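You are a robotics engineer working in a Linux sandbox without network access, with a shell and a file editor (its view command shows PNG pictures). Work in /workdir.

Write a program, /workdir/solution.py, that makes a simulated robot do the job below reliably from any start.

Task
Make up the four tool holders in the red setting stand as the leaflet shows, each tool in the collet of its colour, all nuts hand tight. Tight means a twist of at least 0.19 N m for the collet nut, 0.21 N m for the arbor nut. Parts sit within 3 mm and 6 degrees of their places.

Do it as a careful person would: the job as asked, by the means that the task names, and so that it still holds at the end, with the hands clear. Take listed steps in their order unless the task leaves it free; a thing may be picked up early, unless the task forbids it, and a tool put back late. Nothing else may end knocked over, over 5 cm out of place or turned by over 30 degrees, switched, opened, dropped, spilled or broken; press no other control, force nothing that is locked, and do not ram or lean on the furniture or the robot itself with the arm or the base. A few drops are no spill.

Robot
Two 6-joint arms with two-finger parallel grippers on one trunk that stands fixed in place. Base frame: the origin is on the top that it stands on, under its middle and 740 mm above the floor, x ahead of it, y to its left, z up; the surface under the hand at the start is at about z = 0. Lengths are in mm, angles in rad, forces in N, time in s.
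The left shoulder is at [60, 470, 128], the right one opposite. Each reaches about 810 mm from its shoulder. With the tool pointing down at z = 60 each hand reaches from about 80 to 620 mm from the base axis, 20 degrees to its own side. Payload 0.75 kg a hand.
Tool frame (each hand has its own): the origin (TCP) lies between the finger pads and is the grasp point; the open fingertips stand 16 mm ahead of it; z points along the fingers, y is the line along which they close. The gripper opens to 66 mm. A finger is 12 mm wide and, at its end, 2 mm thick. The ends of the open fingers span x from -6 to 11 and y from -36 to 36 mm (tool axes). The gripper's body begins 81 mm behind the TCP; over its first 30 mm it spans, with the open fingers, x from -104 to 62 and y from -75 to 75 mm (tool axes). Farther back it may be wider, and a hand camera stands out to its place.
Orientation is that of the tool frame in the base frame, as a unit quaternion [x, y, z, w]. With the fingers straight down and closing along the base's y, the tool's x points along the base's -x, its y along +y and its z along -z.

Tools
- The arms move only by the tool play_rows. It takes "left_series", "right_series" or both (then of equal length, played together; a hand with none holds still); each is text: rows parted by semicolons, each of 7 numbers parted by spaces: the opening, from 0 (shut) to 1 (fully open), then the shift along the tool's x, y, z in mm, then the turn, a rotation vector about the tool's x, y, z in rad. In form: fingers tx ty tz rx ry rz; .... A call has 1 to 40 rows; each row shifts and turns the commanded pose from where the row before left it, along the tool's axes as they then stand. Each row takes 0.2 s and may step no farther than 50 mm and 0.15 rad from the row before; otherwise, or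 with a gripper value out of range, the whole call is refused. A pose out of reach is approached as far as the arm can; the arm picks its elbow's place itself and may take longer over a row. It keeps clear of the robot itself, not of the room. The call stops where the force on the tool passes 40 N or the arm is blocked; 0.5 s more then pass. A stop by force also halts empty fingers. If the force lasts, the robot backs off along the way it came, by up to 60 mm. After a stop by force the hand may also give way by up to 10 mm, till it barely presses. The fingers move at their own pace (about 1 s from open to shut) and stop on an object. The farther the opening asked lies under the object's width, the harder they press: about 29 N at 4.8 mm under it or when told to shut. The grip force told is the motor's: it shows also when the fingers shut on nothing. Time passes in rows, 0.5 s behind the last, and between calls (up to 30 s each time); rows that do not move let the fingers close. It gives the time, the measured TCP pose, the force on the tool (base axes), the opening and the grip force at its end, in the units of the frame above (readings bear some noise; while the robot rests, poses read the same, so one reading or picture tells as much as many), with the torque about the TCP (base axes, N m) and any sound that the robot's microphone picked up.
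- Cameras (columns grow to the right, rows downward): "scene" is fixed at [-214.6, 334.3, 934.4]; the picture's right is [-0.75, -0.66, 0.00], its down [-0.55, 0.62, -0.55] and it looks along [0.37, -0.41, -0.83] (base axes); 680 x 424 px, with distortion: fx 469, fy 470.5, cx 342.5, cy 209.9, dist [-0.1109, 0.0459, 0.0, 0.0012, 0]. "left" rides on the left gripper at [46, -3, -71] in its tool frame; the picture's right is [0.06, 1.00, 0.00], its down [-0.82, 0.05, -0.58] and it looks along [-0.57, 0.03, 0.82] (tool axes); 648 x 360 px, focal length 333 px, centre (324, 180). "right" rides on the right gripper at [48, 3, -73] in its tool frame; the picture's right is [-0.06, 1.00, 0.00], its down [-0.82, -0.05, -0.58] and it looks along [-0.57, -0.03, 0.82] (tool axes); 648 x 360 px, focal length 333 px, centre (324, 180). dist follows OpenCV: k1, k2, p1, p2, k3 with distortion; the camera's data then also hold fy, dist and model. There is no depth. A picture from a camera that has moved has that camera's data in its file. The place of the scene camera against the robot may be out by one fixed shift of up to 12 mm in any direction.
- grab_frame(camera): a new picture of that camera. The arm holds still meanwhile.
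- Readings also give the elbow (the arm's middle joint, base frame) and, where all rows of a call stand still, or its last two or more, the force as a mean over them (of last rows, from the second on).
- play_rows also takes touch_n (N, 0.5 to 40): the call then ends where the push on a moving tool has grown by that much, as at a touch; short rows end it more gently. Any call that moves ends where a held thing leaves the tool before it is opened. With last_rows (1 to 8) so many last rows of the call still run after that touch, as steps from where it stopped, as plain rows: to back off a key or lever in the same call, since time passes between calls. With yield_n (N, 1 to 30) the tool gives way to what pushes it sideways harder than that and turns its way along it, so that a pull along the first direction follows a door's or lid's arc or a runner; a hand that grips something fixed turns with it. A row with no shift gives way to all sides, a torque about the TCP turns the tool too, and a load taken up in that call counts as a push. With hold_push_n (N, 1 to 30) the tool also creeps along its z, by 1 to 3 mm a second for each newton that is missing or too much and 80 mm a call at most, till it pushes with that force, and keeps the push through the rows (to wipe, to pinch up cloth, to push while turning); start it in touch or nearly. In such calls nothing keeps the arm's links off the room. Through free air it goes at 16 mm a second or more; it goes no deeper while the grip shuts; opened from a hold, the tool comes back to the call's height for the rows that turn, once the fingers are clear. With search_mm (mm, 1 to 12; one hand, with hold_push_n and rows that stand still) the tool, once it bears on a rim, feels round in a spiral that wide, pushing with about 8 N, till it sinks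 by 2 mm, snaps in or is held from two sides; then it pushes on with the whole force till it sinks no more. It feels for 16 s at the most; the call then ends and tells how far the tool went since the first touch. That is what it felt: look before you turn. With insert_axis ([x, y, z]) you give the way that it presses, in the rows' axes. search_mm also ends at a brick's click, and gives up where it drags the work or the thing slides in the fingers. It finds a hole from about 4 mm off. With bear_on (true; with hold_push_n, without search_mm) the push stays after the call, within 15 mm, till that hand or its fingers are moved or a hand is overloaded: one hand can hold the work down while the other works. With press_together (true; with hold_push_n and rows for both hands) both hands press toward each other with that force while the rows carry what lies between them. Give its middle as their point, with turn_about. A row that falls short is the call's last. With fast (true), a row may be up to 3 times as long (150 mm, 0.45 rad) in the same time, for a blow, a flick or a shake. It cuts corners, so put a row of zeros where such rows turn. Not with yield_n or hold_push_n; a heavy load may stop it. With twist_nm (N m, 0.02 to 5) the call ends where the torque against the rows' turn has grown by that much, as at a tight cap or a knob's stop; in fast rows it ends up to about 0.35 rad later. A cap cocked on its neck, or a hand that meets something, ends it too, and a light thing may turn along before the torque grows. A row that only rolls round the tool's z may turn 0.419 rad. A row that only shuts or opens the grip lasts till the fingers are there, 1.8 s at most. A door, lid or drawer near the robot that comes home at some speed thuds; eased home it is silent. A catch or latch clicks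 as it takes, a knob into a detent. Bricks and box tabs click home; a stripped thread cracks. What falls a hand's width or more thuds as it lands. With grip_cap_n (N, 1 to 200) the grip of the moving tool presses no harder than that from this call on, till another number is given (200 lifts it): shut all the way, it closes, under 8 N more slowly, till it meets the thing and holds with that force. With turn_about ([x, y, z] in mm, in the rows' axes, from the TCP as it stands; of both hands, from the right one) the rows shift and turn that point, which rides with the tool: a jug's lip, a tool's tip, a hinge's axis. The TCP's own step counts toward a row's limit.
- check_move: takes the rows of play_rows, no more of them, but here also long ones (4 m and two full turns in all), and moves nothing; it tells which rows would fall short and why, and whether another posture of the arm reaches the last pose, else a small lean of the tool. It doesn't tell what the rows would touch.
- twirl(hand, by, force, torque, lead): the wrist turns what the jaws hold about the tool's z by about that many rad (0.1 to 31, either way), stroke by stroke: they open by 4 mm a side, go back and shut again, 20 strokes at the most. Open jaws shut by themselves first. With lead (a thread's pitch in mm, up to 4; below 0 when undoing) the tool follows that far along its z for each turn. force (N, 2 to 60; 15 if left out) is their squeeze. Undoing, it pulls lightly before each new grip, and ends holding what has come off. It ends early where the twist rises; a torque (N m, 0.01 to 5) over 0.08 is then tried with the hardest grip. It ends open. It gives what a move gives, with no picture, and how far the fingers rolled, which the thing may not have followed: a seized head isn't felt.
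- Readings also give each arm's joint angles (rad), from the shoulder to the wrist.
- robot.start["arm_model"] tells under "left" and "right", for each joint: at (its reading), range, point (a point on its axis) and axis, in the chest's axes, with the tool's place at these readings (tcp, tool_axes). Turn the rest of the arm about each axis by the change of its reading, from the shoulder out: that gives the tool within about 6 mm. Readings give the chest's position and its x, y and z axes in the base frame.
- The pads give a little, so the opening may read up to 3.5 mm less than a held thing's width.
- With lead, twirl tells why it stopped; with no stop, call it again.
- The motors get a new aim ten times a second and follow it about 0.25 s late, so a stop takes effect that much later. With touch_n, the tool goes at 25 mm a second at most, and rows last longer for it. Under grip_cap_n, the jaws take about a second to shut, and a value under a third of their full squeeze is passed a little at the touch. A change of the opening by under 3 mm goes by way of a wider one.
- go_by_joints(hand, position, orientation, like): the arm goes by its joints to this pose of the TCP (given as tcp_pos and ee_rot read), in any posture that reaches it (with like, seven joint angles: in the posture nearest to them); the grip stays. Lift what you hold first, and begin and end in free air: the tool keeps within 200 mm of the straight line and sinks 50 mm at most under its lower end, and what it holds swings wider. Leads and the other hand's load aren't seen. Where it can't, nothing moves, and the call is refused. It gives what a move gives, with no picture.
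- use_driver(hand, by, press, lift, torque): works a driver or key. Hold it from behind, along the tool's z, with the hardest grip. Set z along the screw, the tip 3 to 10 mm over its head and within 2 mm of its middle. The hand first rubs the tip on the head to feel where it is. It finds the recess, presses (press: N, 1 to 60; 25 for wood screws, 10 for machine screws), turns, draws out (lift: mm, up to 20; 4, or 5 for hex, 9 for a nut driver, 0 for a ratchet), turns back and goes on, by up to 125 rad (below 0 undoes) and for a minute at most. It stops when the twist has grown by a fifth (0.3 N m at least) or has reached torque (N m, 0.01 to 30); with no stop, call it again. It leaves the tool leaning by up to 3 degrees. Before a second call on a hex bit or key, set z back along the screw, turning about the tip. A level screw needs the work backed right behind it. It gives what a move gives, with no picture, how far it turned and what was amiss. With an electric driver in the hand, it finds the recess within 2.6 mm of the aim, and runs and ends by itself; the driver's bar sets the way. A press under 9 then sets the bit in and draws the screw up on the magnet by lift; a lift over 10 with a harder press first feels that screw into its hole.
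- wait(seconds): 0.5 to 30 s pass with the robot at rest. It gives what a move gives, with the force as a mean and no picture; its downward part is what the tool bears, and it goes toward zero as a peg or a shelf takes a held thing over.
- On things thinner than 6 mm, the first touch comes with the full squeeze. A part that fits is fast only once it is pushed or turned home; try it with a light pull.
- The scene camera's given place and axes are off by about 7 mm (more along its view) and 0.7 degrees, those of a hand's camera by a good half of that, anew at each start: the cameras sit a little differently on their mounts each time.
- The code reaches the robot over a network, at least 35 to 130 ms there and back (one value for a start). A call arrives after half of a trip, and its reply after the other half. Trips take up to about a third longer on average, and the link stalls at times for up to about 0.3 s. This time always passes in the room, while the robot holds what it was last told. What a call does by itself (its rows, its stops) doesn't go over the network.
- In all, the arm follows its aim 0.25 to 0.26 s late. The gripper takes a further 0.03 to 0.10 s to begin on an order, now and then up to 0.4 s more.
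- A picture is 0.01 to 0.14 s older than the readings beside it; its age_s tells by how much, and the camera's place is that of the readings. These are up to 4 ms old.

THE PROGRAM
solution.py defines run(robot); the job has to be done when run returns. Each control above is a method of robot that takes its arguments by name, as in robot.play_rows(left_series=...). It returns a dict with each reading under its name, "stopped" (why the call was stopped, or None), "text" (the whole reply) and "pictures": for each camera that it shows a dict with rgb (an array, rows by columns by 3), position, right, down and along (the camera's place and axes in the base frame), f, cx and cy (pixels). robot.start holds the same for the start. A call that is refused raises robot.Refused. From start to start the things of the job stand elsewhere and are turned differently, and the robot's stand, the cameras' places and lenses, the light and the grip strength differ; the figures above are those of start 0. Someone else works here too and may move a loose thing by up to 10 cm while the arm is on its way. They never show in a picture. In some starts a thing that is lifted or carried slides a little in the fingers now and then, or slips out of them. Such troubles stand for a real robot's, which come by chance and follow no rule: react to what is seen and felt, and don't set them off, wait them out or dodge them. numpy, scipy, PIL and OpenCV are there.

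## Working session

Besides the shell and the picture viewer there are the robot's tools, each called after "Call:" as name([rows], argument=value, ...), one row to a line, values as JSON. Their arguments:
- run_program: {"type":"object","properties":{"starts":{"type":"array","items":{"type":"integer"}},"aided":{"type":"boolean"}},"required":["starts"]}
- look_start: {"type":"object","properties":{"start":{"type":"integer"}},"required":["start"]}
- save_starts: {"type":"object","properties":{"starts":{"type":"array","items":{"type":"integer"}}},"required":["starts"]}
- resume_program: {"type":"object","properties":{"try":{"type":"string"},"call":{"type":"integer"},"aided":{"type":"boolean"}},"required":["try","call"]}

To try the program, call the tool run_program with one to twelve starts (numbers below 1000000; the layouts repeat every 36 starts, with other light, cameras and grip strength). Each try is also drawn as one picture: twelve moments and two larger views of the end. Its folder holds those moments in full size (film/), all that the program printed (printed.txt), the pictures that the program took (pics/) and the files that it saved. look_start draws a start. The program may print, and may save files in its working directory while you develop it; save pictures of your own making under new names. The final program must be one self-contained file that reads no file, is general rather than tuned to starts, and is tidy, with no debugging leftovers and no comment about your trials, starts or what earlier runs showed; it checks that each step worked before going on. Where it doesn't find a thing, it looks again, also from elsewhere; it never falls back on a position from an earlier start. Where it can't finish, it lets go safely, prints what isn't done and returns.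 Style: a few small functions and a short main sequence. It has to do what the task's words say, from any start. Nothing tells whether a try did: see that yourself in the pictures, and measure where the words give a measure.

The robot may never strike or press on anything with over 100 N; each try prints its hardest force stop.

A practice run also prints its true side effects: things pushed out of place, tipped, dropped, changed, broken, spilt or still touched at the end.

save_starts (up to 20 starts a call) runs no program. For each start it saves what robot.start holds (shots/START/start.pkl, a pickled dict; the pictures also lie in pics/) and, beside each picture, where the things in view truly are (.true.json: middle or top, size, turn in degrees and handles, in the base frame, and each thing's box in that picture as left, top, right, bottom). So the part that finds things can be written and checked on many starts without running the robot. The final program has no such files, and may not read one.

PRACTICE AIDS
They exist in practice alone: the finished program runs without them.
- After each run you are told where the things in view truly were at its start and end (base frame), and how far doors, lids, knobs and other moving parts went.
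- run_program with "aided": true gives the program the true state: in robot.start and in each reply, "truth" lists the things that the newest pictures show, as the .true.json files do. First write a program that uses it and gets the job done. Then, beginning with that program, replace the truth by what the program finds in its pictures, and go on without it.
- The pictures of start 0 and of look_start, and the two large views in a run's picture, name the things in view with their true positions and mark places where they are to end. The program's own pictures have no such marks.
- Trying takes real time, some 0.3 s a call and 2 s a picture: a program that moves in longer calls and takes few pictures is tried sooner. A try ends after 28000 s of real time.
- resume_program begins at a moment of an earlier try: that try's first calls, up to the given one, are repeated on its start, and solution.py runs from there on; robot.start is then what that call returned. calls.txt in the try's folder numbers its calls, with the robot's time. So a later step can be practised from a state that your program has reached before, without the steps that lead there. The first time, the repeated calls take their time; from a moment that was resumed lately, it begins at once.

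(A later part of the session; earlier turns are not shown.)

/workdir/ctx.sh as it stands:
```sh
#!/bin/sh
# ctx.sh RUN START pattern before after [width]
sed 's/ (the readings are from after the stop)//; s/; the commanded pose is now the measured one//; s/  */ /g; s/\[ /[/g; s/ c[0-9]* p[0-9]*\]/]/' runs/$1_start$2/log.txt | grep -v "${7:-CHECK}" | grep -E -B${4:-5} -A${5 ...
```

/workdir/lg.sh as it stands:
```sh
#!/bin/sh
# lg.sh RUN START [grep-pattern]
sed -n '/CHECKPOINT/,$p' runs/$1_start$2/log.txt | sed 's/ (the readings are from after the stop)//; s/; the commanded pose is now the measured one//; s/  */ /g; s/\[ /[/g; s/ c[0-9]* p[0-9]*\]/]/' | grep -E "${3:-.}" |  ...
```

Call:
run_program(starts=[92,93,97,102,103,104,105,106,107,108], aided=true)

```text
start 92: the program ran to its end; ended at 1460 s after 1444 calls; force stops 0; side effects: none; picture: runs/036_start92/film.png
truly, at the start (base frame, mm): collet chuck middle [191.0, 170.0, 23.0], turned -14.0 degrees; yellow collet middle [343.0, -31.0, 17.0], turned 32.0 degrees; drill middle [429.0, -452.0, 56.0], turned -91.0 degrees; collet chuck middle [252.0, 406.0, 22.0], turned -81.0 degrees; blue collet middle [245.0, -551.0, 17.0], turned 37.0 degrees; reamer middle [432.0, -308.0, 58.0], turned -91.0 degrees; collet chuck middle [94.0, 176.0, 22.0], turned -50.0 degrees; green collet middle [37.0, -172.0, 17.0], turned 63.0 degrees; end mill middle [430.0, -380.0, 50.0], turned -91.0 degrees; brush arbor middle [348.0, 121.0, 22.0], turned -157.0 degrees; spacer sleeve middle [392.0, -342.0, 32.0], turned 70.0 degrees; brush washer middle [226.0, -418.0, 29.0], turned -91.0 degrees; collet nut middle [312.0, -305.0, 35.0], turned -91.0 degrees; collet nut middle [298.0,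 -384.0, 35.0], turned -34.0 degrees; collet nut middle [372.0, -431.0, 35.0], turned 24.0 degrees; arbor nut middle [225.0, -477.0, 31.0], turned -91.0 degrees
truly, at the end (base frame, mm): collet chuck middle [245.0, -62.0, 77.0], turned -91.0 degrees; yellow collet middle [245.0, 107.0, 135.0], turned -5.0 degrees; drill middle [245.0, 107.0, 166.0], turned 163.0 degrees; collet chuck middle [245.0, 107.0, 77.0], turned 89.0 degrees; reamer middle [246.0, 22.0, 168.0], turned -45.0 degrees; collet chuck middle [245.0, 22.0, 77.0], turned 89.0 degrees; green collet middle [245.0, -62.0, 135.0], turned 67.0 degrees; end mill middle [245.0, -62.0, 160.0], turned -40.0 degrees; brush arbor middle [245.0, -147.0, 91.0], turned 89.0 degrees; deburring brush middle [245.0, -147.0, 141.0], turned -70.0 degrees; brush washer middle [245.0, -147.0, 152.0], turned -70.0 degrees; collet nut middle [245.0, -62.0, 142.0], turned 62.0 degrees; collet nut middle [245.0, 22.0, 142.0], turned 138.0 degrees; collet nut middle [245.0, 107.0, 142.0], turned -147.0 degrees; arbor nut middle [245.0, -147.0, 164.0], turned 165.0 degrees; collet board middle [322.0, -377.0, 12.0], turned -91.0 degrees
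All four holders are made up.

start 93: the program ran to its end; ended at 1559 s after 1577 calls; force stops 0; side effects: none; picture: runs/036_start93/film.png
truly, at the start (base frame, mm): collet chuck middle [380.0, 17.0, 22.0], turned 20.0 degrees; yellow collet middle [576.0, -389.0, 17.0], turned 98.0 degrees; drill middle [453.0, -367.0, 56.0], turned -90.0 degrees; collet chuck middle [243.0, 426.0, 23.0], turned -108.0 degrees; blue collet middle [518.0, -435.0, 17.0], turned 58.0 degrees; reamer middle [453.0, -223.0, 58.0], turned -90.0 degrees; collet chuck middle [315.0, 237.0, 22.0], turned 9.0 degrees; green collet middle [543.0, -310.0, 17.0], turned -39.0 degrees; end mill middle [453.0, -295.0, 50.0], turned -90.0 degrees; brush arbor middle [398.0, 444.0, 22.0], turned -1.0 degrees; deburring brush middle [250.0, -265.0, 31.0], turned -90.0 degrees; brush washer middle [396.0, -341.0, 29.0], turned 140.0 degrees; collet nut middle [355.0, -219.0, 35.0], turned 169.0 degrees; collet nut middle [333.0, -295.0, 35.0], turned -90.0 degrees; collet nut middle [333.0, -367.0, 35.0], turned -90.0 degrees; arbor nut middle [250.0, -397.0, 31.0], turned -90.0 degrees
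truly, at the end (base frame, mm): collet chuck middle [295.0, -13.0, 77.0], turned -91.0 degrees; drill middle [296.0, 158.0, 166.0], turned -168.0 degrees; collet chuck middle [295.0, 72.0, 77.0], turned 89.0 degrees; blue collet middle [295.0, 72.0, 135.0], turned 88.0 degrees; reamer middle [295.0, 72.0, 168.0], turned 51.0 degrees; collet chuck middle [295.0, 158.0, 77.0], turned 89.0 degrees; end mill middle [295.0, -13.0, 160.0], turned -49.0 degrees; brush arbor middle [295.0, -97.0, 91.0], turned -91.0 degrees; spacer sleeve middle [295.0, -98.0, 126.0], turned -74.0 degrees; deburring brush middle [295.0, -98.0, 141.0], turned -77.0 degrees; brush washer middle [295.0, -97.0, 152.0], turned 176.0 degrees; collet nut middle [295.0, -13.0, 142.0], turned -22.0 degrees; collet nut middle [295.0, 72.0, 142.0], turned 171.0 degrees; collet nut middle [295.0, 158.0, 142.0], turned -145.0 degrees; arbor nut middle [295.0, -97.0, 164.0], turned 101.0 degrees; holder carrier middle [320.0, 345.0, 40.0], turned -90.0 degrees
Starting over: the fingers missed the spacer
All four holders are made up.

start 97: the program ran to its end; ended at 1666 s after 1567 calls; force stops 0; side effects: none; picture: runs/036_start97/film.png
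truly, at the start (base frame, mm): collet chuck middle [447.0, 191.0, 22.0], turned 94.0 degrees; yellow collet middle [310.0, -179.0, 11.0], turned 172.0 degrees; drill middle [457.0, -394.0, 56.0], turned -84.0 degrees; collet chuck middle [167.0, 338.0, 22.0], turned 63.0 degrees; blue collet middle [522.0, -216.0, 17.0], turned 109.0 degrees; reamer middle [443.0, -251.0, 58.0], turned -84.0 degrees; collet chuck middle [365.0, 57.0, 22.0], turned 67.0 degrees; green collet middle [143.0, 7.0, 17.0], turned -75.0 degrees; end mill middle [450.0, -322.0, 50.0], turned -84.0 degrees; brush arbor middle [202.0, 81.0, 23.0], turned -17.0 degrees; spacer sleeve middle [342.0, -336.0, 32.0], turned 95.0 degrees; deburring brush middle [245.0, -312.0, 31.0], turned -84.0 degrees; brush washer middle [252.0, -385.0, 29.0], turned -84.0 degrees; collet nut middle [323.0, -262.0, 35.0], turned -84.0 degrees; collet nut middle [403.0, -422.0, 35.0], turned 87.0 degrees; collet nut middle [325.0, -429.0, 35.0], turned -137.0 degrees
truly, at the end (base frame, mm): collet chuck middle [295.0, -13.0, 77.0], turned -91.0 degrees; drill middle [295.0, 158.0, 166.0], turned 178.0 degrees; collet chuck middle [295.0, 158.0, 77.0], turned 89.0 degrees; blue collet middle [295.0, 72.0, 135.0], turned 54.0 degrees; reamer middle [295.0, 72.0, 168.0], turned -46.0 degrees; collet chuck middle [295.0, 73.0, 77.0], turned -91.0 degrees; end mill middle [295.0, -13.0, 160.0], turned -47.0 degrees; brush arbor middle [295.0, -98.0, 91.0], turned -91.0 degrees; spacer sleeve middle [295.0, -98.0, 126.0], turned 134.0 degrees; deburring brush middle [295.0, -98.0, 141.0], turned -72.0 degrees; brush washer middle [295.0, -98.0, 152.0], turned -74.0 degrees; collet nut middle [295.0, -13.0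, 142.0], turned 101.0 degrees; collet nut middle [295.0, 158.0, 142.0], turned 25.0 degrees; collet nut middle [295.0, 73.0, 142.0], turned -179.0 degrees; arbor nut middle [295.0, -98.0, 164.0], turned 121.0 degrees; holder carrier middle [320.0, 345.0, 40.0], turned -90.0 degrees
All four holders are made up.

start 102: the program ran to its end; ended at 1477 s after 1383 calls; force stops 0; side effects: none; picture: runs/036_start102/film.png
truly, at the start (base frame, mm): collet chuck middle [104.0, 92.0, 23.0], turned 13.0 degrees; yellow collet middle [186.0, -232.0, 17.0], turned 156.0 degrees; collet chuck middle [207.0, 141.0, 22.0], turned 31.0 degrees; reamer middle [453.0, -323.0, 58.0], turned -90.0 degrees; collet chuck middle [185.0, 46.0, 22.0], turned 61.0 degrees; green collet middle [561.0, -441.0, 17.0], turned -175.0 degrees; end mill middle [453.0, -395.0, 50.0], turned -90.0 degrees; brush arbor middle [173.0, 299.0, 22.0], turned 102.0 degrees; spacer sleeve middle [250.0, -295.0, 32.0], turned -90.0 degrees; deburring brush middle [237.0, -356.0, 31.0], turned 7.0 degrees; brush washer middle [250.0, -438.0, 29.0], turned -90.0 degrees; collet nut middle [332.0, -302.0, 35.0], turned 162.0 degrees; collet nut middle [333.0, -395.0, 35.0], turned -90.0 degrees; collet nut middle [376.0, -461.0, 35.0], turned -55.0 degrees; arbor nut middle [250.0, -497.0, 31.0], turned -90.0 degrees; tool leaflet middle [547.0, 9.0, 133.0], turned -86.0 degrees
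truly, at the end (base frame, mm): collet chuck middle [295.0, 58.0, 77.0], turned 89.0 degrees; yellow collet middle [295.0, 57.0, 135.0], turned 162.0 degrees; drill middle [295.0, 58.0, 166.0], turned -16.0 degrees; collet chuck middle [295.0, -28.0, 77.0], turned 89.0 degrees; blue collet middle [295.0, -27.0, 135.0], turned 163.0 degrees; reamer middle [295.0, -28.0, 168.0], turned -52.0 degrees; collet chuck middle [295.0, -113.0, 77.0], turned -91.0 degrees; green collet middle [295.0, -113.0, 135.0], turned -122.0 degrees; end mill middle [295.0, -113.0, 160.0], turned -41.0 degrees; brush arbor middle [295.0, -197.0, 91.0], turned 89.0 degrees; deburring brush middle [295.0, -197.0, 141.0], turned 29.0 degrees; brush washer middle [295.0, -197.0, 152.0], turned -79.0 degrees; collet nut middle [295.0, -113.0, 142.0], turned -79.0 degrees; collet nut middle [295.0, 58.0, 142.0], turned 127.0 degrees; collet nut middle [295.0, -28.0, 142.0], turned 162.0 degrees; arbor nut middle [295.0, -197.0, 164.0], turned 122.0 degrees
Starting over: the arbor was not where it had been
All four holders are made up.

start 103: the program ran to its end; ended at 2008 s after 2003 calls; force stops 0; side effects: none; picture: runs/036_start103/film.png
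truly, at the start (base frame, mm): collet chuck middle [370.0, 443.0, 22.0], turned -158.0 degrees; yellow collet middle [536.0, -159.0, 17.0], turned -43.0 degrees; drill middle [453.0, -417.0, 56.0], turned -90.0 degrees; collet chuck middle [382.0, 345.0, 22.0], turned 5.0 degrees; blue collet middle [500.0, -489.0, 17.0], turned -50.0 degrees; reamer middle [453.0, -273.0, 58.0], turned -90.0 degrees; collet chuck middle [193.0, 157.0, 22.0], turned 70.0 degrees; end mill middle [453.0, -345.0, 50.0], turned -90.0 degrees; brush arbor middle [445.0, 124.0, 22.0], turned -97.0 degrees; spacer sleeve middle [250.0, -245.0, 32.0], turned -90.0 degrees; deburring brush middle [266.0, -308.0, 31.0], turned -78.0 degrees; brush washer middle [312.0, -423.0, 29.0], turned -119.0 degrees; collet nut middle [333.0, -273.0, 35.0], turned -90.0 degrees; collet nut middle [333.0, -345.0, 35.0], turned -90.0 degrees; collet nut middle [395.0, -397.0, 35.0], turned -163.0 degrees; arbor nut middle [250.0, -447.0, 31.0], turned -90.0 degrees
truly, at the end (base frame, mm): collet chuck middle [295.0, 107.0, 77.0], turned 89.0 degrees; yellow collet middle [295.0, 107.0, 135.0], turned -62.0 degrees; drill middle [295.0, 107.0, 166.0], turned 1.0 degrees; collet chuck middle [295.0, -62.0, 77.0], turned -91.0 degrees; reamer middle [295.0, 23.0, 168.0], turned -54.0 degrees; collet chuck middle [295.0, 23.0, 77.0], turned 89.0 degrees; green collet middle [295.0, -62.0, 135.0], turned 89.0 degrees; end mill middle [296.0, -62.0, 160.0], turned -57.0 degrees; brush arbor middle [295.0, -147.0, 91.0], turned 89.0 degrees; spacer sleeve middle [295.0, -147.0, 126.0], turned 35.0 degrees; deburring brush middle [295.0, -147.0, 141.0], turned -66.0 degrees; brush washer middle [295.0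, -147.0, 152.0], turned -78.0 degrees; collet nut middle [295.0, 107.0, 142.0], turned 15.0 degrees; collet nut middle [295.0, 23.0, 142.0], turned 66.0 degrees; collet nut middle [295.0, -62.0, 142.0], turned 14.0 degrees; arbor nut middle [295.0, -147.0, 164.0], turned 116.0 degrees
Starting over: the chuck was not where it had been
Starting over: the right hand was stopped
Starting over: the drill was not where it had been
All four holders are made up.

start 104: the program ran to its end; ended at 1957 s after 1950 calls; force stops 0; side effects: none; picture: runs/036_start104/film.png
truly, at the start (base frame, mm): collet chuck middle [96.0, 233.0, 23.0], turned 163.0 degrees; yellow collet middle [179.0, 23.0, 17.0], turned -1.0 degrees; drill middle [350.0, -337.0, 56.0], turned -104.0 degrees; collet chuck middle [396.0, 201.0, 22.0], turned -151.0 degrees; blue collet middle [458.0, -86.0, 17.0], turned -177.0 degrees; reamer middle [386.0, -198.0, 58.0], turned -104.0 degrees; collet chuck middle [414.0, 299.0, 22.0], turned -156.0 degrees; green collet middle [524.0, -168.0, 17.0], turned -78.0 degrees; end mill middle [368.0, -267.0, 50.0], turned -104.0 degrees; brush arbor middle [406.0, 586.0, 22.0], turned 116.0 degrees; spacer sleeve middle [196.0, -120.0, 32.0], turned -104.0 degrees; deburring brush middle [178.0, -188.0, 31.0], turned -104.0 degrees; brush washer middle [160.0, -259.0, 29.0], turned -104.0 degrees; collet nut middle [289.0, -147.0, 35.0], turned 27.0 degrees; collet nut middle [264.0, -237.0, 35.0], turned 110.0 degrees; collet nut middle [234.0, -307.0, 35.0], turned -104.0 degrees
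truly, at the end (base frame, mm): collet chuck middle [295.0, 87.0, 77.0], turned -91.0 degrees; drill middle [295.0, 258.0, 166.0], turned 138.0 degrees; collet chuck middle [295.0, 258.0, 77.0], turned 89.0 degrees; reamer middle [295.0, 173.0, 168.0], turned 135.0 degrees; collet chuck middle [295.0, 173.0, 77.0], turned 89.0 degrees; green collet middle [295.0, 87.0, 135.0], turned -31.0 degrees; end mill middle [294.0, 88.0, 160.0], turned 123.0 degrees; brush arbor middle [295.0, 3.0, 91.0], turned 89.0 degrees; spacer sleeve middle [295.0, 3.0, 126.0], turned -165.0 degrees; deburring brush middle [295.0, 3.0, 141.0], turned 165.0 degrees; brush washer middle [295.0, 3.0, 152.0], turned 101.0 degrees; collet nut middle [295.0, 258.0, 142.0], turned -23.0 degrees; collet nut middle [295.0, 173.0, 142.0], turned 63.0 degrees; collet nut middle [295.0, 87.0, 142.0], turned 40.0 degrees; arbor nut middle [295.0, 3.0, 164.0], turned 72.0 degrees; holder carrier middle [441.0, 458.0, 40.0], turned -78.0 degrees
Starting over: the fingers missed the arbor
Starting over: the left hand was stopped
Starting over: the right hand was stopped
Starting over: the left hand was stopped
Starting over: the left arm was stopped on its way
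Starting over: the right hand was stopped
All four holders are made up.

start 105: the program ran to its end; ended at 1705 s after 1704 calls; force stops 0; side effects: none; picture: runs/036_start105/film.png
truly, at the start (base frame, mm): collet chuck middle [286.0, 456.0, 22.0], turned 178.0 degrees; yellow collet middle [404.0, -63.0, 17.0], turned -6.0 degrees; drill middle [418.0, -360.0, 56.0], turned -90.0 degrees; collet chuck middle [273.0, 347.0, 22.0], turned 151.0 degrees; blue collet middle [305.0, -505.0, 17.0], turned -143.0 degrees; reamer middle [418.0, -216.0, 58.0], turned -90.0 degrees; collet chuck middle [164.0, 216.0, 20.0], turned -41.0 degrees; green collet middle [529.0, -383.0, 17.0], turned 121.0 degrees; end mill middle [418.0, -288.0, 50.0], turned -90.0 degrees; brush arbor middle [371.0, 198.0, 22.0], turned 33.0 degrees; spacer sleeve middle [215.0, -188.0, 32.0], turned -90.0 degrees; deburring brush middle [215.0, -258.0, 31.0], turned -90.0 degrees; brush washer middle [215.0, -331.0, 29.0], turned -90.0 degrees; collet nut middle [298.0, -216.0, 35.0], turned -90.0 degrees; collet nut middle [352.0, -286.0, 35.0], turned 75.0 degrees; tool leaflet middle [593.0, 10.0, 133.0], turned -94.0 degrees
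truly, at the end (base frame, mm): collet chuck middle [295.0, 158.0, 77.0], turned 89.0 degrees; yellow collet middle [295.0, 158.0, 135.0], turned 47.0 degrees; drill middle [295.0, 158.0, 166.0], turned 166.0 degrees; collet chuck middle [295.0, 72.0, 77.0], turned 89.0 degrees; blue collet middle [295.0, 71.0, 135.0], turned -61.0 degrees; reamer middle [295.0, 72.0, 168.0], turned -53.0 degrees; collet chuck middle [295.0, -13.0, 77.0], turned -91.0 degrees; green collet middle [295.0, -13.0, 135.0], turned 178.0 degrees; end mill middle [295.0, -13.0, 160.0], turned -60.0 degrees; brush arbor middle [295.0, -97.0, 91.0], turned -91.0 degrees; spacer sleeve middle [295.0, -97.0, 126.0], turned -120.0 degrees; deburring brush middle [295.0, -98.0, 141.0], turned -84.0 degrees; brush washer middle [295.0, -97.0, 152.0], turned -79.0 degrees; collet nut middle [295.0, -13.0, 142.0], turned 89.0 degrees; collet nut middle [295.0, 72.0, 142.0], turned -18.0 degrees; collet nut middle [295.0, 158.0, 142.0], turned -173.0 degrees
All four holders are made up.

start 106: the program ran to its end; ended at 1805 s after 1789 calls; force stops 0; side effects: none; picture: runs/036_start106/film.png
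truly, at the start (base frame, mm): collet chuck middle [436.0, 141.0, 22.0], turned -30.0 degrees; yellow collet middle [131.0, 70.0, 17.0], turned -30.0 degrees; drill middle [448.0, -273.0, 56.0], turned -89.0 degrees; collet chuck middle [442.0, 308.0, 22.0], turned 126.0 degrees; blue collet middle [68.0, -347.0, 17.0], turned -23.0 degrees; reamer middle [446.0, -129.0, 58.0], turned -89.0 degrees; collet chuck middle [167.0, 67.0, 22.0], turned 105.0 degrees; green collet middle [140.0, 22.0, 17.0], turned 27.0 degrees; end mill middle [447.0, -201.0, 50.0], turned -89.0 degrees; brush arbor middle [395.0, 228.0, 22.0], turned 172.0 degrees; spacer sleeve middle [243.0, -103.0, 32.0], turned -89.0 degrees; deburring brush middle [244.0, -173.0, 31.0], turned -89.0 degrees; brush washer middle [245.0, -246.0, 29.0], turned -89.0 degrees; collet nut middle [326.0, -130.0, 35.0], turned -89.0 degrees; collet nut middle [327.0, -202.0, 35.0], turned -89.0 degrees; collet nut middle [358.0, -267.0, 35.0], turned 180.0 degrees
truly, at the end (base frame, mm): collet chuck middle [295.0, 172.0, 77.0], turned -91.0 degrees; drill middle [296.0, 257.0, 166.0], turned 111.0 degrees; collet chuck middle [295.0, 88.0, 77.0], turned 89.0 degrees; reamer middle [295.0, 173.0, 168.0], turned 36.0 degrees; collet chuck middle [295.0, 257.0, 77.0], turned 89.0 degrees; green collet middle [295.0, 87.0, 135.0], turned -2.0 degrees; end mill middle [295.0, 87.0, 160.0], turned -67.0 degrees; brush arbor middle [295.0, 2.0, 91.0], turned 89.0 degrees; spacer sleeve middle [295.0, 2.0, 126.0], turned -128.0 degrees; deburring brush middle [295.0, 2.0, 141.0], turned -92.0 degrees; brush washer middle [295.0, 2.0, 152.0], turned -84.0 degrees; collet nut middle [295.0, 257.0, 142.0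], turned 90.0 degrees; collet nut middle [295.0, 88.0, 142.0], turned 75.0 degrees; collet nut middle [295.0, 172.0, 142.0], turned -49.0 degrees; arbor nut middle [295.0, 2.0, 164.0], turned 92.0 degrees; holder carrier middle [320.0, 445.0, 40.0], turned -90.0 degrees
Starting over: the chuck was not where it had been
Starting over: the right hand was stopped
Starting over: the right hand was stopped
All four holders are made up.

start 107: the program ran to its end; ended at 1826 s after 1786 calls; force stops 0; side effects: none; picture: runs/036_start107/film.png
truly, at the start (base frame, mm): collet chuck middle [369.0, 64.0, 23.0], turned 12.0 degrees; yellow collet middle [409.0, 53.0, 17.0], turned 48.0 degrees; drill middle [304.0, -341.0, 56.0], turned -107.0 degrees; collet chuck middle [250.0, 582.0, 22.0], turned -176.0 degrees; blue collet middle [656.0, -202.0, 17.0], turned 72.0 degrees; reamer middle [346.0, -203.0, 58.0], turned -107.0 degrees; collet chuck middle [432.0, 190.0, 22.0], turned -79.0 degrees; green collet middle [335.0, -371.0, 17.0], turned -106.0 degrees; end mill middle [325.0, -272.0, 50.0], turned -107.0 degrees; brush arbor middle [384.0, 343.0, 23.0], turned -122.0 degrees; spacer sleeve middle [160.0, -117.0, 32.0], turned -107.0 degrees; deburring brush middle [139.0, -184.0, 31.0], turned -107.0 degrees; brush washer middle [118.0, -253.0, 29.0], turned -107.0 degrees; collet nut middle [231.0, -168.0, 35.0], turned -107.0 degrees; collet nut middle [210.0, -237.0, 35.0], turned -107.0 degrees; collet nut middle [189.0, -305.0, 35.0], turned -107.0 degrees
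truly, at the end (base frame, mm): collet chuck middle [295.0, 258.0, 77.0], turned -91.0 degrees; drill middle [295.0, 258.0, 166.0], turned 117.0 degrees; collet chuck middle [295.0, 87.0, 77.0], turned -91.0 degrees; blue collet middle [295.0, 172.0, 135.0], turned 97.0 degrees; reamer middle [295.0, 172.0, 168.0], turned 155.0 degrees; collet chuck middle [295.0, 172.0, 77.0], turned 89.0 degrees; green collet middle [295.0, 86.0, 135.0], turned 148.0 degrees; end mill middle [295.0, 86.0, 160.0], turned 88.0 degrees; brush arbor middle [295.0, 2.0, 91.0], turned 89.0 degrees; spacer sleeve middle [295.0, 2.0, 126.0], turned -122.0 degrees; deburring brush middle [295.0, 2.0, 141.0], turned -124.0 degrees; brush washer middle [295.0, 2.0, 152.0], turned -130.0 degrees; collet nut middle [295.0, 258.0, 142.0], turned 72.0 degrees; collet nut middle [295.0, 172.0, 142.0], turned 71.0 degrees; collet nut middle [295.0, 87.0, 142.0], turned 17.0 degrees; arbor nut middle [295.0, 2.0, 164.0], turned 35.0 degrees
Starting over: the chuck has slipped out
Starting over: the chuck has slipped out
Starting over: the chuck cannot be given as it is held
All four holders are made up.

start 108: the program ran to its end; ended at 1572 s after 1504 calls; force stops 0; side effects: none; picture: runs/036_start108/film.png
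truly, at the start (base frame, mm): collet chuck middle [167.0, 158.0, 22.0], turned -90.0 degrees; yellow collet middle [491.0, -497.0, 17.0], turned -177.0 degrees; drill middle [415.0, -369.0, 56.0], turned -88.0 degrees; collet chuck middle [185.0, 236.0, 22.0], turned 129.0 degrees; blue collet middle [502.0, -370.0, 17.0], turned 143.0 degrees; reamer middle [410.0, -225.0, 58.0], turned -88.0 degrees; collet chuck middle [376.0, -5.0, 20.0], turned 145.0 degrees; green collet middle [438.0, -116.0, 17.0], turned -142.0 degrees; end mill middle [412.0, -297.0, 50.0], turned -88.0 degrees; brush arbor middle [373.0, 217.0, 23.0], turned -111.0 degrees; spacer sleeve middle [206.0, -205.0, 32.0], turned -88.0 degrees; deburring brush middle [208.0, -275.0, 31.0], turned -88.0 degrees; brush washer middle [211.0, -348.0, 29.0], turned -88.0 degrees; collet nut middle [356.0, -210.0, 35.0], turned 162.0 degrees; collet nut middle [293.0, -302.0, 35.0], turned -88.0 degrees; collet nut middle [307.0, -393.0, 35.0], turned -164.0 degrees
truly, at the end (base frame, mm): collet chuck middle [295.0, -12.0, 77.0], turned 89.0 degrees; yellow collet middle [296.0, 157.0, 135.0], turned 89.0 degrees; drill middle [296.0, 157.0, 166.0], turned 164.0 degrees; collet chuck middle [295.0, 73.0, 77.0], turned 89.0 degrees; blue collet middle [294.0, 73.0, 135.0], turned -151.0 degrees; reamer middle [294.0, 73.0, 168.0], turned -60.0 degrees; collet chuck middle [295.0, 157.0, 77.0], turned 89.0 degrees; green collet middle [295.0, -12.0, 135.0], turned -145.0 degrees; end mill middle [296.0, -11.0, 160.0], turned -57.0 degrees; brush arbor middle [295.0, -97.0, 91.0], turned 89.0 degrees; spacer sleeve middle [295.0, -97.0, 126.0], turned -109.0 degrees; deburring brush middle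 [295.0, -97.0, 141.0], turned -79.0 degrees; brush washer middle [295.0, -97.0, 152.0], turned -106.0 degrees; collet nut middle [295.0, -12.0, 142.0], turned -12.0 degrees; collet nut middle [295.0, 157.0, 142.0], turned -175.0 degrees; collet nut middle [295.0, 73.0, 142.0], turned 127.0 degrees
Starting over: the blue collet was not where it had been
All four holders are made up.
```

```bash
cd /workdir; ls runs | tail -12; python summ.py 036 2>&1 | cut -c1-220 | head -40; grep -h leaflet runs/036_start*/log.txt | cut -c1-120
```

```text
035_start98
035_start99
036_start102
036_start103
036_start104
036_start105
036_start106
036_start107
036_start108
036_start92
036_start93
036_start97
036_start92 done 17 1459.8 c1444 p144  cpu 161 rss 408 BAD ['TRUE arbor nut [224.0, -478.0, 86.0] yaw -91.0 tilt 0'] {'not in': 1} tw [0.5, 0.81, 0.53, 0.47]
036_start93 done 17 1558.5 c1577 p157  cpu 172 rss 403   {'felt in': 1, 'the fingers missed the spacer ': 1, 'SEARCH': 1} tw [0.53, 0.45, 0.51, 0.48]
036_start97 done 17 1666.1 c1567 p150  cpu 187 rss 429   {'SEARCH': 1, 'felt in': 1} tw [0.66, 0.46, 0.76, 0.45]
036_start102 done 17 1476.6 c1383 p144  cpu 166 rss 389   {'SEARCH': 1, 'the arbor was not where it had been ': 1} tw [0.55, 0.55, 0.57, 0.46]
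036_start103 done 17 2008.0 c2003 p218  cpu 284 rss 410 BAD ['TRUE arbor nut [250.0, -448.0, 86.0] yaw -91.0 tilt 1'] {'SEARCH': 3, 'the chuck was not where it had been ': 1, 'the right hand was stopped ': 1, 'not in': 1
036_start104 done 17 1956.5 c1950 p181  cpu 186 rss 429   {'the fingers missed the arbor ': 1, 'left the tool': 5, 'the left hand was stopped ': 2, 'SEARCH': 5, 'the right hand was stopped ': 2, 'the left arm was stopped
036_start105 done 17 1704.5 c1704 p164  cpu 156 rss 414   {'felt in': 1} tw [0.47, 0.47, 0.82, 0.59]
036_start106 done 17 1805.4 c1789 p168  cpu 205 rss 406   {'SEARCH': 1, 'the chuck was not where it had been ': 1, 'the right hand was stopped ': 2} tw [0.46, 0.57, 0.56, 0.49]
036_start107 done 17 1826.1 c1786 p172  cpu 213 rss 418   {'the chuck has slipped out ': 2, 'left the tool': 2, 'SEARCH': 3, 'gone': 1, 'the chuck cannot be given as it is held ': 1} tw [0.48, 0.7, 0.48, 0.48]
036_start108 done 17 1571.9 c1504 p147  cpu 179 rss 393   {'SEARCH': 1, 'the blue collet was not where it had been ': 1} tw [0.55, 0.52, 0.68, 0.47]
[ 156.7 c141 p32] leaflet (np.float64(-242.8348558780161), np.float64(199.66343594663854))
[ 156.7 c141 p32] leaflet (np.float64(-242.8348558780161), np.float64(199.66343594663854))
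[ 156.7 c141 p32] leaflet (np.float64(-242.8348558780161), np.float64(199.66343594663854)) views 31
[ 161.4 c149 p34] leaflet (np.float64(-180.6900158868494), np.float64(260.49389544915385))
[ 161.4 c149 p34] leaflet (np.float64(-180.6900158868494), np.float64(260.49389544915385))
[ 161.4 c149 p34] leaflet (np.float64(-180.6900158868494), np.float64(260.49389544915385)) views 34
[ 149.1 c140 p33] leaflet (np.float64(-114.4541094224806), np.float64(370.7544751973772))
[ 168.6 c156 p37] leaflet (np.float64(-78.31504477351291), np.float64(359.87311822019444))
[ 168.6 c156 p37] leaflet (np.float64(-78.31504477351291), np.float64(359.87311822019444)) views 37
[ 154.3 c146 p33] leaflet (np.float64(-162.1275338071104), np.float64(276.4188500736308))
[ 154.3 c146 p33] leaflet (np.float64(-162.1275338071104), np.float64(276.4188500736308))
[ 154.3 c146 p33] leaflet (np.float64(-162.1275338071104), np.float64(276.4188500736308)) views 33
[ 171.5 c144 p33] leaflet (np.float64(-92.36691144747675), np.float64(342.97464601348133))
[ 171.5 c144 p33] leaflet (np.float64(-92.36691144747675), np.float64(342.97464601348133))
[ 171.5 c144 p33] leaflet (np.float64(-92.36691144747675), np.float64(342.97464601348133)) views 33
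[ 162.7 c142 p33] leaflet (np.float64(-22.347008959810466), np.float64(415.3980786065211))
[ 162.7 c142 p33] leaflet (np.float64(-22.347008959810466), np.float64(415.3980786065211))
[ 162.7 c142 p33] leaflet (np.float64(-22.347008959810466), np.float64(415.3980786065211)) views 33
[ 155.5 c143 p32] leaflet (np.float64(-348.2843329906083), np.float64(91.22351875426165))
[ 155.5 c143 p32] leaflet (np.float64(-348.2843329906083), np.float64(91.22351875426165))
[ 155.5 c143 p32] leaflet (np.float64(-348.2843329906083), np.float64(91.22351875426165)) views 32
[ 153.5 c147 p34] leaflet (np.float64(-214.62041214562078), np.float64(218.20837747767135))
[ 153.5 c147 p34] leaflet (np.float64(-214.62041214562078), np.float64(218.20837747767135))
[ 153.5 c147 p34] leaflet (np.float64(-214.62041214562078), np.float64(218.20837747767135)) views 34
[ 159.4 c145 p33] leaflet (np.float64(-281.8950787068807), np.float64(157.26625105223502))
[ 159.4 c145 p33] leaflet (np.float64(-281.8950787068807), np.float64(157.26625105223502))
[ 159.4 c145 p33] leaflet (np.float64(-281.8950787068807), np.float64(157.26625105223502)) views 33
[ 158.7 c144 p33] leaflet (np.float64(-154.07882086448524), np.float64(344.450123742341))
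[ 181.0 c161 p37] leaflet (np.float64(-104.71548873993106), np.float64(335.9855545034219))
[ 181.0 c161 p37] leaflet (np.float64(-104.71548873993106), np.float64(335.9855545034219)) views 37
```

```bash
cd /workdir && for s in 92 93 97 102 103 104 105 106 107 108; do echo "== $s"; ./lg.sh 036 $s "peck|not in" 120; done; ./ctx.sh 036 92 "PLAN drill" 0 26 150
```

```text
== 92
[684.0] peck [0. 0.] [-0.09 -0.01 24.72]
[727.4] peck [0. 0.] [-0.29 0.42 26.58]
[763.4] peck [0. 0.] [-0.36 -0.34 26.18]
[974.8] not in [1.42 0.27 76.32]
== 93
[781.1] peck [0. 0.] [-0.19 0.33 25.67]
[822.9] peck [0. 0.] [-0.61 -1.03 24.39]
[859.5] peck [0. 0.] [-1.1 -0.27 25.14]
== 97
[807.4] peck [0. 0.] [0.84 -0.16 26.18]
[852.9] peck [0. 0.] [-0.73 0.75 24.15]
[892.5] peck [0. 0.] [-0.8 0.44 23.28]
== 102
[728.9] peck [0. 0.] [0.26 -0.69 25.78]
[769.3] peck [0. 0.] [0.06 0.37 22.11]
[811.1] peck [0. 0.] [-0.09 -0.56 24.62]
== 103
[1030.1] peck [0. 0.] [-0.1 2.19 32.76]
[1037.5] peck [1.7 0. ] [1.46 3.34 32.97]
[1044.6] peck [-3.4 0. ] [-1.65 5.01 33.91]
[1053.8] peck [1.7 1.5] [0.21 1. 33.34]
[1064.5] peck [0. -3.] [0.39 -0.98 33.97]
[1076.2] peck [3.2 1.5] [-1.01 1.45 33.03]
[1084.5] peck [-6.4 0. ] [-0.21 1.83 32.6 ]
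[1084.5] not in [0.41 4.05 32.62]
[1095.4] peck [0. 0.] [-1.09 0.98 32.34]
[1104.9] peck [1.7 0. ] [0.53 2.62 29.63]
[1112.2] peck [-3.4 0. ] [0.59 -1.9 25.8 ]
[1238.6] peck [0. 0.] [2. 0.75 26.4 ]
[1283.9] peck [0. 0.] [-0.55 -0.21 26.5 ]
[1319.9] peck [0. 0.] [-0.93 0.1 25.72]
== 104
[732.3] peck [0. 0.] [-0.28 0.64 24.26]
[768.9] peck [0. 0.] [-0.11 -0.5 26.47]
[817.5] peck [0. 0.] [-0.47 0.63 32.74]
[825.3] peck [1.7 0. ] [4. 1.5 34.71]
[835.5] peck [-3.4 0. ] [2.08 3.91 34.03]
[846.8] peck [1.7 1.5] [0.95 1.15 34.04]
[858.8] peck [0. -3.] [-0.58 0.04 44.01]
[873.6] peck [3.2 1.5] [0.05 0.57 24.58]
[918.6] peck [0. 0.] [-0.07 -0.11 24.71]
== 105
[828.3] peck [0. 0.] [0.18 0.78 23.45]
[868.0] peck [0. 0.] [-1.37 0.6 30.89]
[876.8] peck [1.7 0. ] [0.8 0.94 34.23]
[885.7] peck [-3.4 0. ] [-0.68 1.91 31.6 ]
[894.9] peck [1.7 1.5] [0.18 0.15 31.34]
[903.4] peck [0. -3.] [-0.14 1.32 33.66]
[911.0] peck [3.2 1.5] [-1.02 0.84 33.89]
[919.5] peck [-6.4 0. ] [0.04 1.29 26.45]
[957.2] peck [0. 0.] [-0.55 0.58 25.25]
== 106
[857.2] peck [0. 0.] [-1.46 -0.09 24.35]
[896.9] peck [0. 0.] [0.01 0.4 23.49]
[952.6] peck [0. 0.] [-0.98 -1.04 23.51]
[1004.0] peck [0. 0.] [0.15 -0.5 22.87]
== 107
[909.6] peck [0. 0.] [-0.25 -1.93 24.4 ]
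[944.8] peck [0. 0.] [-0.73 0.02 25.26]
[994.6] peck [0. 0.] [-1.17 2.41 30.61]
[1005.1] peck [1.7 0. ] [-0.76 0.34 26.59]
[1053.9] peck [0. 0.] [0.01 0.26 25.45]
== 108
[734.2] peck [0. 0.] [1.11 0.34 34.44]
[742.6] peck [1.7 0. ] [-0.46 1.1 33.86]
[753.3] peck [-3.4 0. ] [-0.17 0.35 30.2 ]
[764.4] peck [1.7 1.5] [-1.05 0.73 21.26]
[803.5] peck [0. 0.] [1.74 1.46 22.31]
[840.5] peck [0. 0.] [0.58 0.02 23.02]
[656.4] PLAN drill cost 3.1 take 1.2 from [426.16 -449.78 55.44] to [241.9 109.61 118. ] [0. 0. 1.]
[659.4] look drill pic [89, 90] match 0.11 [-0.22 0.03 0.22] at [425.52 -449.93 8.16] [0.01 0. 1. ]
[662.2] settle 1 [-0.03 0.63 0.8 ]
[663.7] settle 1 [-0.1 0.81 -1.13]
[665.0] gripped drill right h 74 tilt -36 gap 6.0
[666.9] slide 0
[666.9] load drill pic 91 share 0.00 gap 6.1 [-0. -0. -0. -0. -0. 0.]
[666.9] believed [426.62 -449.91 110.99] tilt 0.6
[666.9] TRUE drill [429.0, -452.0, 111.0] yaw -91.0 tilt 1 [64.0, 159.0]
[672.6] slide 0
[672.6] load drill pic 92 share 0.00 gap 6.1 [0. -0. -0. 0. 0. 0.]
[672.6] believed [239.8 110.83 224. ] tilt 0.4
[672.6] TRUE drill [243.0, 109.0, 224.0] yaw 164.0 tilt 1 [176.0, 272.0]
[672.6] target share 0.51 [0.27 0.22 0.01]
[677.4] settle 5 [-0.92 0.73 -0.87]
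[679.6] step 8 [-0.62 -0.1 6.49]
[680.6] step 4 [-0.52 0.05 5.64]
[681.7] step 0 [-0.34 0.03 1.62]
[682.8] step -4 [-0.03 0.34 -0.96]
[684.0] step -8 [-0.09 -0.01 -9.08]
[684.0] peck [0. 0.] [-0.09 -0.01 24.72]
[685.4] slid to 15 [0.25 0.27 15.24]
[686.7] slid to 5 [-0.14 -0.23 5.19]
[687.8] slid to 0 [-0.31 -0.32 0.49]
[687.8] put at [-0.04 -0.1 0.51]
[687.8] TRUE drill [245.0, 108.0, 166.0] yaw 164.0 tilt 1 [119.0, 214.0]
[689.8] let go [-0.22 -0.47 0.08]
```

```bash
cd /workdir && cat > t127.py <<'E'
import re,sys
d='runs/%s_start%s'%(sys.argv[1],sys.argv[2]); t0,t1=map(float,sys.argv[3:5])
rows=[]
for l in open(d+'/held.txt'):
    m=re.match(r'\[\s*([\d.]+) c\d+\] \w+ (.*?) \[(.*?)\] ([\d.]+) true \(\[(.*?)\], (\d+)\) gap ([\d.]+) F \[(.*)\]',l)
    if m: rows.append(m)
held={m[1]:m for m in rows}
for l in open(d+'/log.txt'):
    m=re.match(r'\[\s*([\d.]+) c\d+ p\d+\] +(.*)',l)
    if m and t0<=float(m[1])<=t1:
        s=re.sub(' +',' ',m[2])
        if s.startswith('step'):
            if len(sys.argv)>5 and int(s.split()[1])>int(sys.argv[5]): continue
            h=held.get(m[1]); s+='   true '+h[5].replace('.0','')+' t'+h[6]+' F '+h[8] if h else ''
        elif s.startswith(('settle','slide 0')): continue
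        print(m[1],s[:130])
E
python t127.py 036 105 845 921 0; echo; python t127.py 036 108 705 766 0
```

```text
847.5 look reamer pic [111, 112] match 0.37 [-0.52 0.55 -0.72] at [ 418.66 -213.84 6.95] [ 0.01 -0. 1. ]
853.0 gripped reamer right h 76 tilt 24 gap 8.8
855.1 load reamer pic 113 share 0.75 gap 8.8 [-0.18 -0.04 0.08 -2.45 0.22 0.42]
855.1 believed [ 421.64 -212.97 112.98] tilt 0.4
855.1 TRUE reamer [419.0, -215.0, 114.0] yaw -90.0 tilt 0 [64.0, 164.0]
858.4 load reamer pic 114 share 0.78 gap 8.8 [-0.07 0. 0.03 0.12 0.03 -0.26]
858.4 believed [292.33 74.38 220.74] tilt 0.1
858.4 TRUE reamer [295.0, 74.0, 222.0] yaw -52.0 tilt 0 [172.0, 272.0]
858.4 target share 0.00 [0. 0. 0.]
865.9 step 0 [-0.4 0.31 -0.91]   true 297, 73, 201 t0 F 3.1, 7.3, 2.5
866.8 step -4 [-0.94 0.41 -2.31]   true 296, 73, 200 t0 F 3.5, 7.1, 2.8
868.0 step -8 [-1.37 0.6 -2.91]   true 296, 72, 200 t0 F 1.8, 5.6, 4.0
868.0 peck [0. 0.] [-1.37 0.6 30.89]
875.6 step 0 [0.47 0.2 1.56]   true 298, 74, 203 t0 F 4.8, 7.6, 2.2
876.8 step -4 [0.8 0.94 0.43]   true 298, 74, 202 t0 F 3.7, 7.5, 3.6
876.8 peck [1.7 0. ] [ 0.8 0.94 34.23]
883.4 step 0 [-0.23 0.66 1.11]   true 296, 72, 203 t0 F 3.9, 6.7, 2.2
884.5 step -4 [ 0.32 1.51 -0.94]   true 297, 72, 201 t1 F 2.7, 3.1, -0.3
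885.7 step -8 [-0.68 1.91 -2.2 ]   true 295, 73, 200 t1 F 1.7, 4.7, 1.5
885.7 peck [-3.4 0. ] [-0.68 1.91 31.6 ]
892.5 step 0 [0. 0.05 0.34]   true 295, 73, 202 t0 F 4.6, 6.8, 2.5
893.7 step -4 [-0.05 -0.07 -1.73]   true 295, 73, 200 t0 F 3.5, 7.0, 2.6
894.9 step -8 [ 0.18 0.15 -2.46]   true 295, 73, 200 t0 F 2.3, 4.3, 4.6
894.9 peck [1.7 1.5] [ 0.18 0.15 31.34]
902.3 step -2 [-0.45 0.09 -0.56]   true 298, 72, 202 t0 F 4.1, 6.0, 3.3
903.4 step -6 [-0.14 1.32 -0.14]   true 298, 73, 202 t1 F 3.9, 6.0, 5.9
903.4 peck [ 0. -3.] [-0.14 1.32 33.66]
910.0 step 0 [-1.24 0.49 -0.35]   true 297, 76, 202 t0 F 3.3, 7.8, 1.7
911.0 step -4 [-1.02 0.84 0.09]   true 297, 76, 202 t0 F 3.0, 6.4, 3.6
911.0 peck [3.2 1.5] [-1.02 0.84 33.89]
918.5 step -2 [-0.17 0.8 -4.39]   true 295, 71, 198 t0 F 0.7, 4.0, 2.1
919.5 step -6 [ 0.04 1.29 -7.35]   true 295, 71, 195 t0 F 0.1, 2.1, 1.7
919.5 peck [-6.4 0. ] [ 0.04 1.29 26.45]
920.8 slid to 16 [ 0.33 1.97 17.99]

707.3 look drill pic [89, 90] match 0.23 [-0.03 0.11 0.09] at [ 412.93 -369.8 7.85] [ 0. -0.01 1. ]
712.9 gripped drill right h 74 tilt -48 gap 6.2
714.9 load drill pic 91 share 0.71 gap 6.2 [0.03 0. 0.03 0.49 0.02 0.44]
714.9 believed [ 412.88 -370.54 109.75] tilt 0.2
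714.9 TRUE drill [415.0, -369.0, 109.0] yaw -88.0 tilt 1 [62.0, 157.0]
725.5 load drill pic 92 share 0.66 gap 6.2 [ 0.04 0. 0.05 -0.01 -0.01 0.04]
725.5 believed [291.23 158.34 224.27] tilt 0.2
725.5 TRUE drill [294.0, 161.0, 219.0] yaw 167.0 tilt 1 [172.0, 267.0]
725.5 target share 0.71 [ 1.01 -0.14 0.01]
733.0 step 0 [0.29 0.3 1.22]   true 297, 158, 197 t1 F 2.0, 6.9, 1.0
734.2 step -4 [1.11 0.34 0.64]   true 297, 158, 197 t1 F 1.8, 6.8, 2.8
734.2 peck [0. 0.] [ 1.11 0.34 34.44]
741.5 step 0 [ 0.54 -0.41 1.52]   true 294, 157, 198 t1 F 1.1, 5.3, 0.6
742.6 step -4 [-0.46 1.1 0.06]   true 294, 157, 196 t1 F 3.2, 7.4, 1.7
742.6 peck [1.7 0. ] [-0.46 1.1 33.86]
751.0 step 0 [-1.09 0.18 0.35]   true 296, 159, 197 t1 F 2.9, 8.1, 1.0
752.2 step -4 [-1.44 0.29 -2.16]   true 296, 159, 194 t1 F 2.8, 8.3, 0.7
753.3 step -8 [-0.17 0.35 -3.6 ]   true 296, 160, 191 t2 F 2.4, 5.9, 1.1
753.3 peck [-3.4 0. ] [-0.17 0.35 30.2 ]
761.1 step -2 [-1.16 0.86 -2.28]   true 296, 158, 194 t1 F 2.5, 8.0, 2.0
762.1 step -6 [-1.76 0.86 -5.54]   true 296, 158, 191 t2 F 2.3, 7.7, 1.4
763.2 step -10 [-0.73 0.66 -6.92]   true 297, 157, 190 t1 F 1.9, 7.4, 1.6
764.4 step -14 [ -1.05 0.73 -12.54]   true 297, 158, 184 t1 F 1.6, 7.2, 1.7
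764.4 peck [1.7 1.5] [-1.05 0.73 21.26]
765.8 slid to 11 [-1.15 0.77 15.5 ]
```

```bash
cd /workdir && python t127.py 036 104 790 880 0; echo; python t127.py 036 103 1000 1125 -4
```

```text
797.3 gripped reamer right h 76 tilt -48 gap 6.9
799.3 load reamer pic 105 share 0.22 gap 6.9 [-0.15 0.03 -0.16 1.03 0.18 0.93]
799.3 believed [ 373.63 -201.51 116.04] tilt 1.3
799.3 TRUE reamer [386.0, -198.0, 115.0] yaw -104.0 tilt 1 [65.0, 166.0]
808.7 load reamer pic 106 share 0.39 gap 6.9 [ 0.02 -0.01 0.02 -0.4 -0. -0.35]
808.7 believed [282.69 170.46 230.34] tilt 1.0
808.7 TRUE reamer [292.0, 173.0, 226.0] yaw 135.0 tilt 2 [176.0, 277.0]
808.7 target share 0.70 [-0.79 1.15 0. ]
816.3 step -2 [-1.89 0.19 0.1 ]   true 295, 174, 202 t2 F 1.1, 8.4, 2.6
817.5 step -6 [-0.47 0.63 -1.06]   true 296, 174, 201 t2 F 1.2, 4.1, 3.9
817.5 peck [0. 0.] [-0.47 0.63 32.74]
824.1 step 0 [ 2.26 -1.25 0.39]   true 297, 171, 203 t2 F 0.1, 1.1, 1.4
825.3 step -4 [4. 1.5 0.91]   true 298, 173, 202 t3 F 0.1, 4.3, 7.9
825.3 peck [1.7 0. ] [ 4. 1.5 34.71]
834.2 step -2 [ 2.21 0.71 -0.25]   true 298, 176, 202 t2 F -2.3, -7.0, -2.0
835.5 step -6 [2.08 3.91 0.23]   true 299, 178, 202 t3 F 1.4, 2.7, 6.9
835.5 peck [-3.4 0. ] [ 2.08 3.91 34.03]
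844.2 step 0 [-0.09 -0.24 3.75]   true 297, 173, 206 t1 F 0.8, 1.4, -1.6
845.4 step -4 [0.4 0.49 0.7 ]   true 297, 174, 202 t2 F 3.6, 8.1, 2.1
846.8 step -8 [0.95 1.15 0.24]   true 297, 174, 202 t2 F 2.0, 8.6, 3.3
846.8 peck [1.7 1.5] [ 0.95 1.15 34.04]
858.8 peck [ 0. -3.] [-0.58 0.04 44.01]
871.6 step 0 [-1.01 0.58 -0.63]   true 294, 172, 211 t1 F 3.6, 9.5, 1.8
872.6 step -4 [ 0.12 0.24 -5.28]   true 294, 172, 206 t2 F 2.9, 8.1, 1.4
873.6 step -8 [ 0.05 0.57 -9.22]   true 294, 172, 203 t2 F 2.0, 9.3, 1.2
873.6 peck [3.2 1.5] [ 0.05 0.57 24.58]
875.0 slid to 15 [-0.12 0.54 13.59]
876.4 slid to 4 [0.78 0.67 4.03]
877.3 slid to 0 [ 0.07 1.08 -1.26]
877.3 put at [-2.35 -0.55 -1.26]
877.3 TRUE reamer [294.0, 172.0, 176.0] yaw 136.0 tilt 2 [126.0, 226.0]
879.2 let go [-0.64 1.84 -2.52]

1001.0 look drill pic [148] match 0.43 [-0.18 -0.78 -0.06] at [ 450.18 -414.15 8.34] [ 0. -0.01 1. ]
1001.0 TRUE drill [453.0, -417.0, 56.0] yaw -90.0 tilt 0 [8.0, 103.0]
1001.0 PLAN drill cost 3.3 take 1.3 from [ 450.26 -414.52 55.84] to [291.68 108.72 118. ] [0. 0. 1.]
1004.8 look drill pic [148, 149] match 0.07 [ 0.28 -0.28 0.32] at [ 449.57 -413.51 8.69] [ 0.02 -0.03 1. ]
1012.0 gripped drill right h 74 tilt -36 gap 6.1
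1013.9 load drill pic 150 share 0.00 gap 6.1 [-0. -0. 0. 0. -0. 0.]
1013.9 believed [ 451.55 -414.69 111.19] tilt 2.0
1013.9 TRUE drill [454.0, -417.0, 111.0] yaw -89.0 tilt 1 [63.0, 158.0]
1020.1 load drill pic 151 share 0.00 gap 5.9 [0. 0. 0. 0. 0. 0.]
1020.1 believed [292.31 111.62 224.11] tilt 0.6
1020.1 TRUE drill [294.0, 111.0, 224.0] yaw 166.0 tilt 2 [176.0, 272.0]
1020.1 target share 0.50 [ 0.2 -0.95 0.02]
1029.0 step -4 [ 0.25 -0.4 -0.19]   true 294, 106, 199 t2 F 2.5, 4.6, 2.9
1030.1 step -8 [-0.1 2.19 -1.04]   true 293, 107, 199 t2 F 0.3, -0.3, 6.4
1030.1 peck [0. 0.] [-0.1 2.19 32.76]
1036.5 step -4 [ 0.66 -0.79 -0.54]   true 293, 103, 200 t2 F 2.3, 5.8, 2.2
1037.5 step -8 [ 1.46 3.34 -0.83]   true 294, 106, 199 t4 F 0.6, 1.8, 7.4
1037.5 peck [1.7 0. ] [ 1.46 3.34 32.97]
1043.6 step -4 [-1.76 1.96 -0.93]   true 292, 108, 200 t4 F 2.3, 6.7, 3.3
1044.6 step -8 [-1.65 5.01 0.11]   true 292, 110, 199 t5 F 1.5, 3.5, 9.6
1044.6 peck [-3.4 0. ] [-1.65 5.01 33.91]
1052.7 step -4 [-0.92 0.9 -1.13]   true 295, 105, 199 t6 F 3.4, 6.9, 2.1
1053.8 step -8 [ 0.21 1. -0.46]   true 294, 105, 199 t6 F 3.2, 7.9, 2.5
1053.8 peck [1.7 1.5] [ 0.21 1. 33.34]
1064.5 step -4 [ 0.39 -0.98 0.17]   true 292, 103, 200 t7 F 3.3, 6.4, 3.4
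1064.5 peck [ 0. -3.] [ 0.39 -0.98 33.97]
1076.2 step -6 [-1.01 1.45 -0.77]   true 292, 102, 200 t6 F 1.8, 5.6, 2.1
1076.2 peck [3.2 1.5] [-1.01 1.45 33.03]
1083.3 step -4 [-1.37 -0.33 -0.55]   true 293, 106, 199 t8 F 3.3, 6.8, 1.8
1084.5 step -8 [-0.21 1.83 -1.2 ]   true 293, 108, 199 t8 F 0.6, 2.5, 7.2
1084.5 peck [-6.4 0. ] [-0.21 1.83 32.6 ]
1084.5 not in [ 0.41 4.05 32.62]
1084.5 TRUE drill [293.0, 108.0, 199.0] yaw 167.0 tilt 8 [152.0, 247.0]
1087.1 load drill pic 152 share 0.00 gap 6.1 [-0. -0. -0. 0. 0. 0.]
1087.1 believed [293.95 114.23 225.7 ] tilt 0.3
1087.1 TRUE drill [296.0, 110.0, 227.0] yaw 168.0 tilt 9 [179.0, 274.0]
1087.1 target share 0.37 [-0.21 -0.43 0.01]
1094.3 step -4 [-1.31 0.07 -1.66]   true 292, 103, 199 t10 F 3.8, 7.9, 1.0
1095.4 step -8 [-1.09 0.98 -1.46]   true 292, 104, 199 t10 F -0.5, -1.7, 4.7
1095.4 peck [0. 0.] [-1.09 0.98 32.34]
1102.9 step -4 [ 0.74 -0.89 -5.3 ]   true 293, 101, 196 t10 F 2.9, 6.5, 1.5
1103.8 step -8 [-0.06 1.55 -4.07]   true 293, 102, 196 t12 F 2.3, 5.1, 7.3
1104.9 step -12 [ 0.53 2.62 -4.17]   true 293, 103, 196 t12 F 0.4, 2.3, 7.5
1104.9 peck [1.7 0. ] [ 0.53 2.62 29.63]
1112.2 step -4 [ 0.59 -1.9 -8. ]   true 293, 102, 193 t14 F 0.4, 2.0, 2.8
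1112.2 peck [-3.4 0. ] [ 0.59 -1.9 25.8 ]
1113.5 slid to 16 [-0.35 -3.11 8.79]
1114.6 slid to 0 [-1.36 -4.42 1.54]
1114.6 put at [-1.36 -3.16 1.56]
1114.6 TRUE drill [292.0, 98.0, 169.0] yaw 169.0 tilt 19 [122.0, 215.0]
1116.4 SOUND heard: thud F[1.3, 4.9, -0.1] T[0.06, 0.03, -0.03] gap 26.6
1116.4 let go [-1.76 -6.42 -3.76]
```

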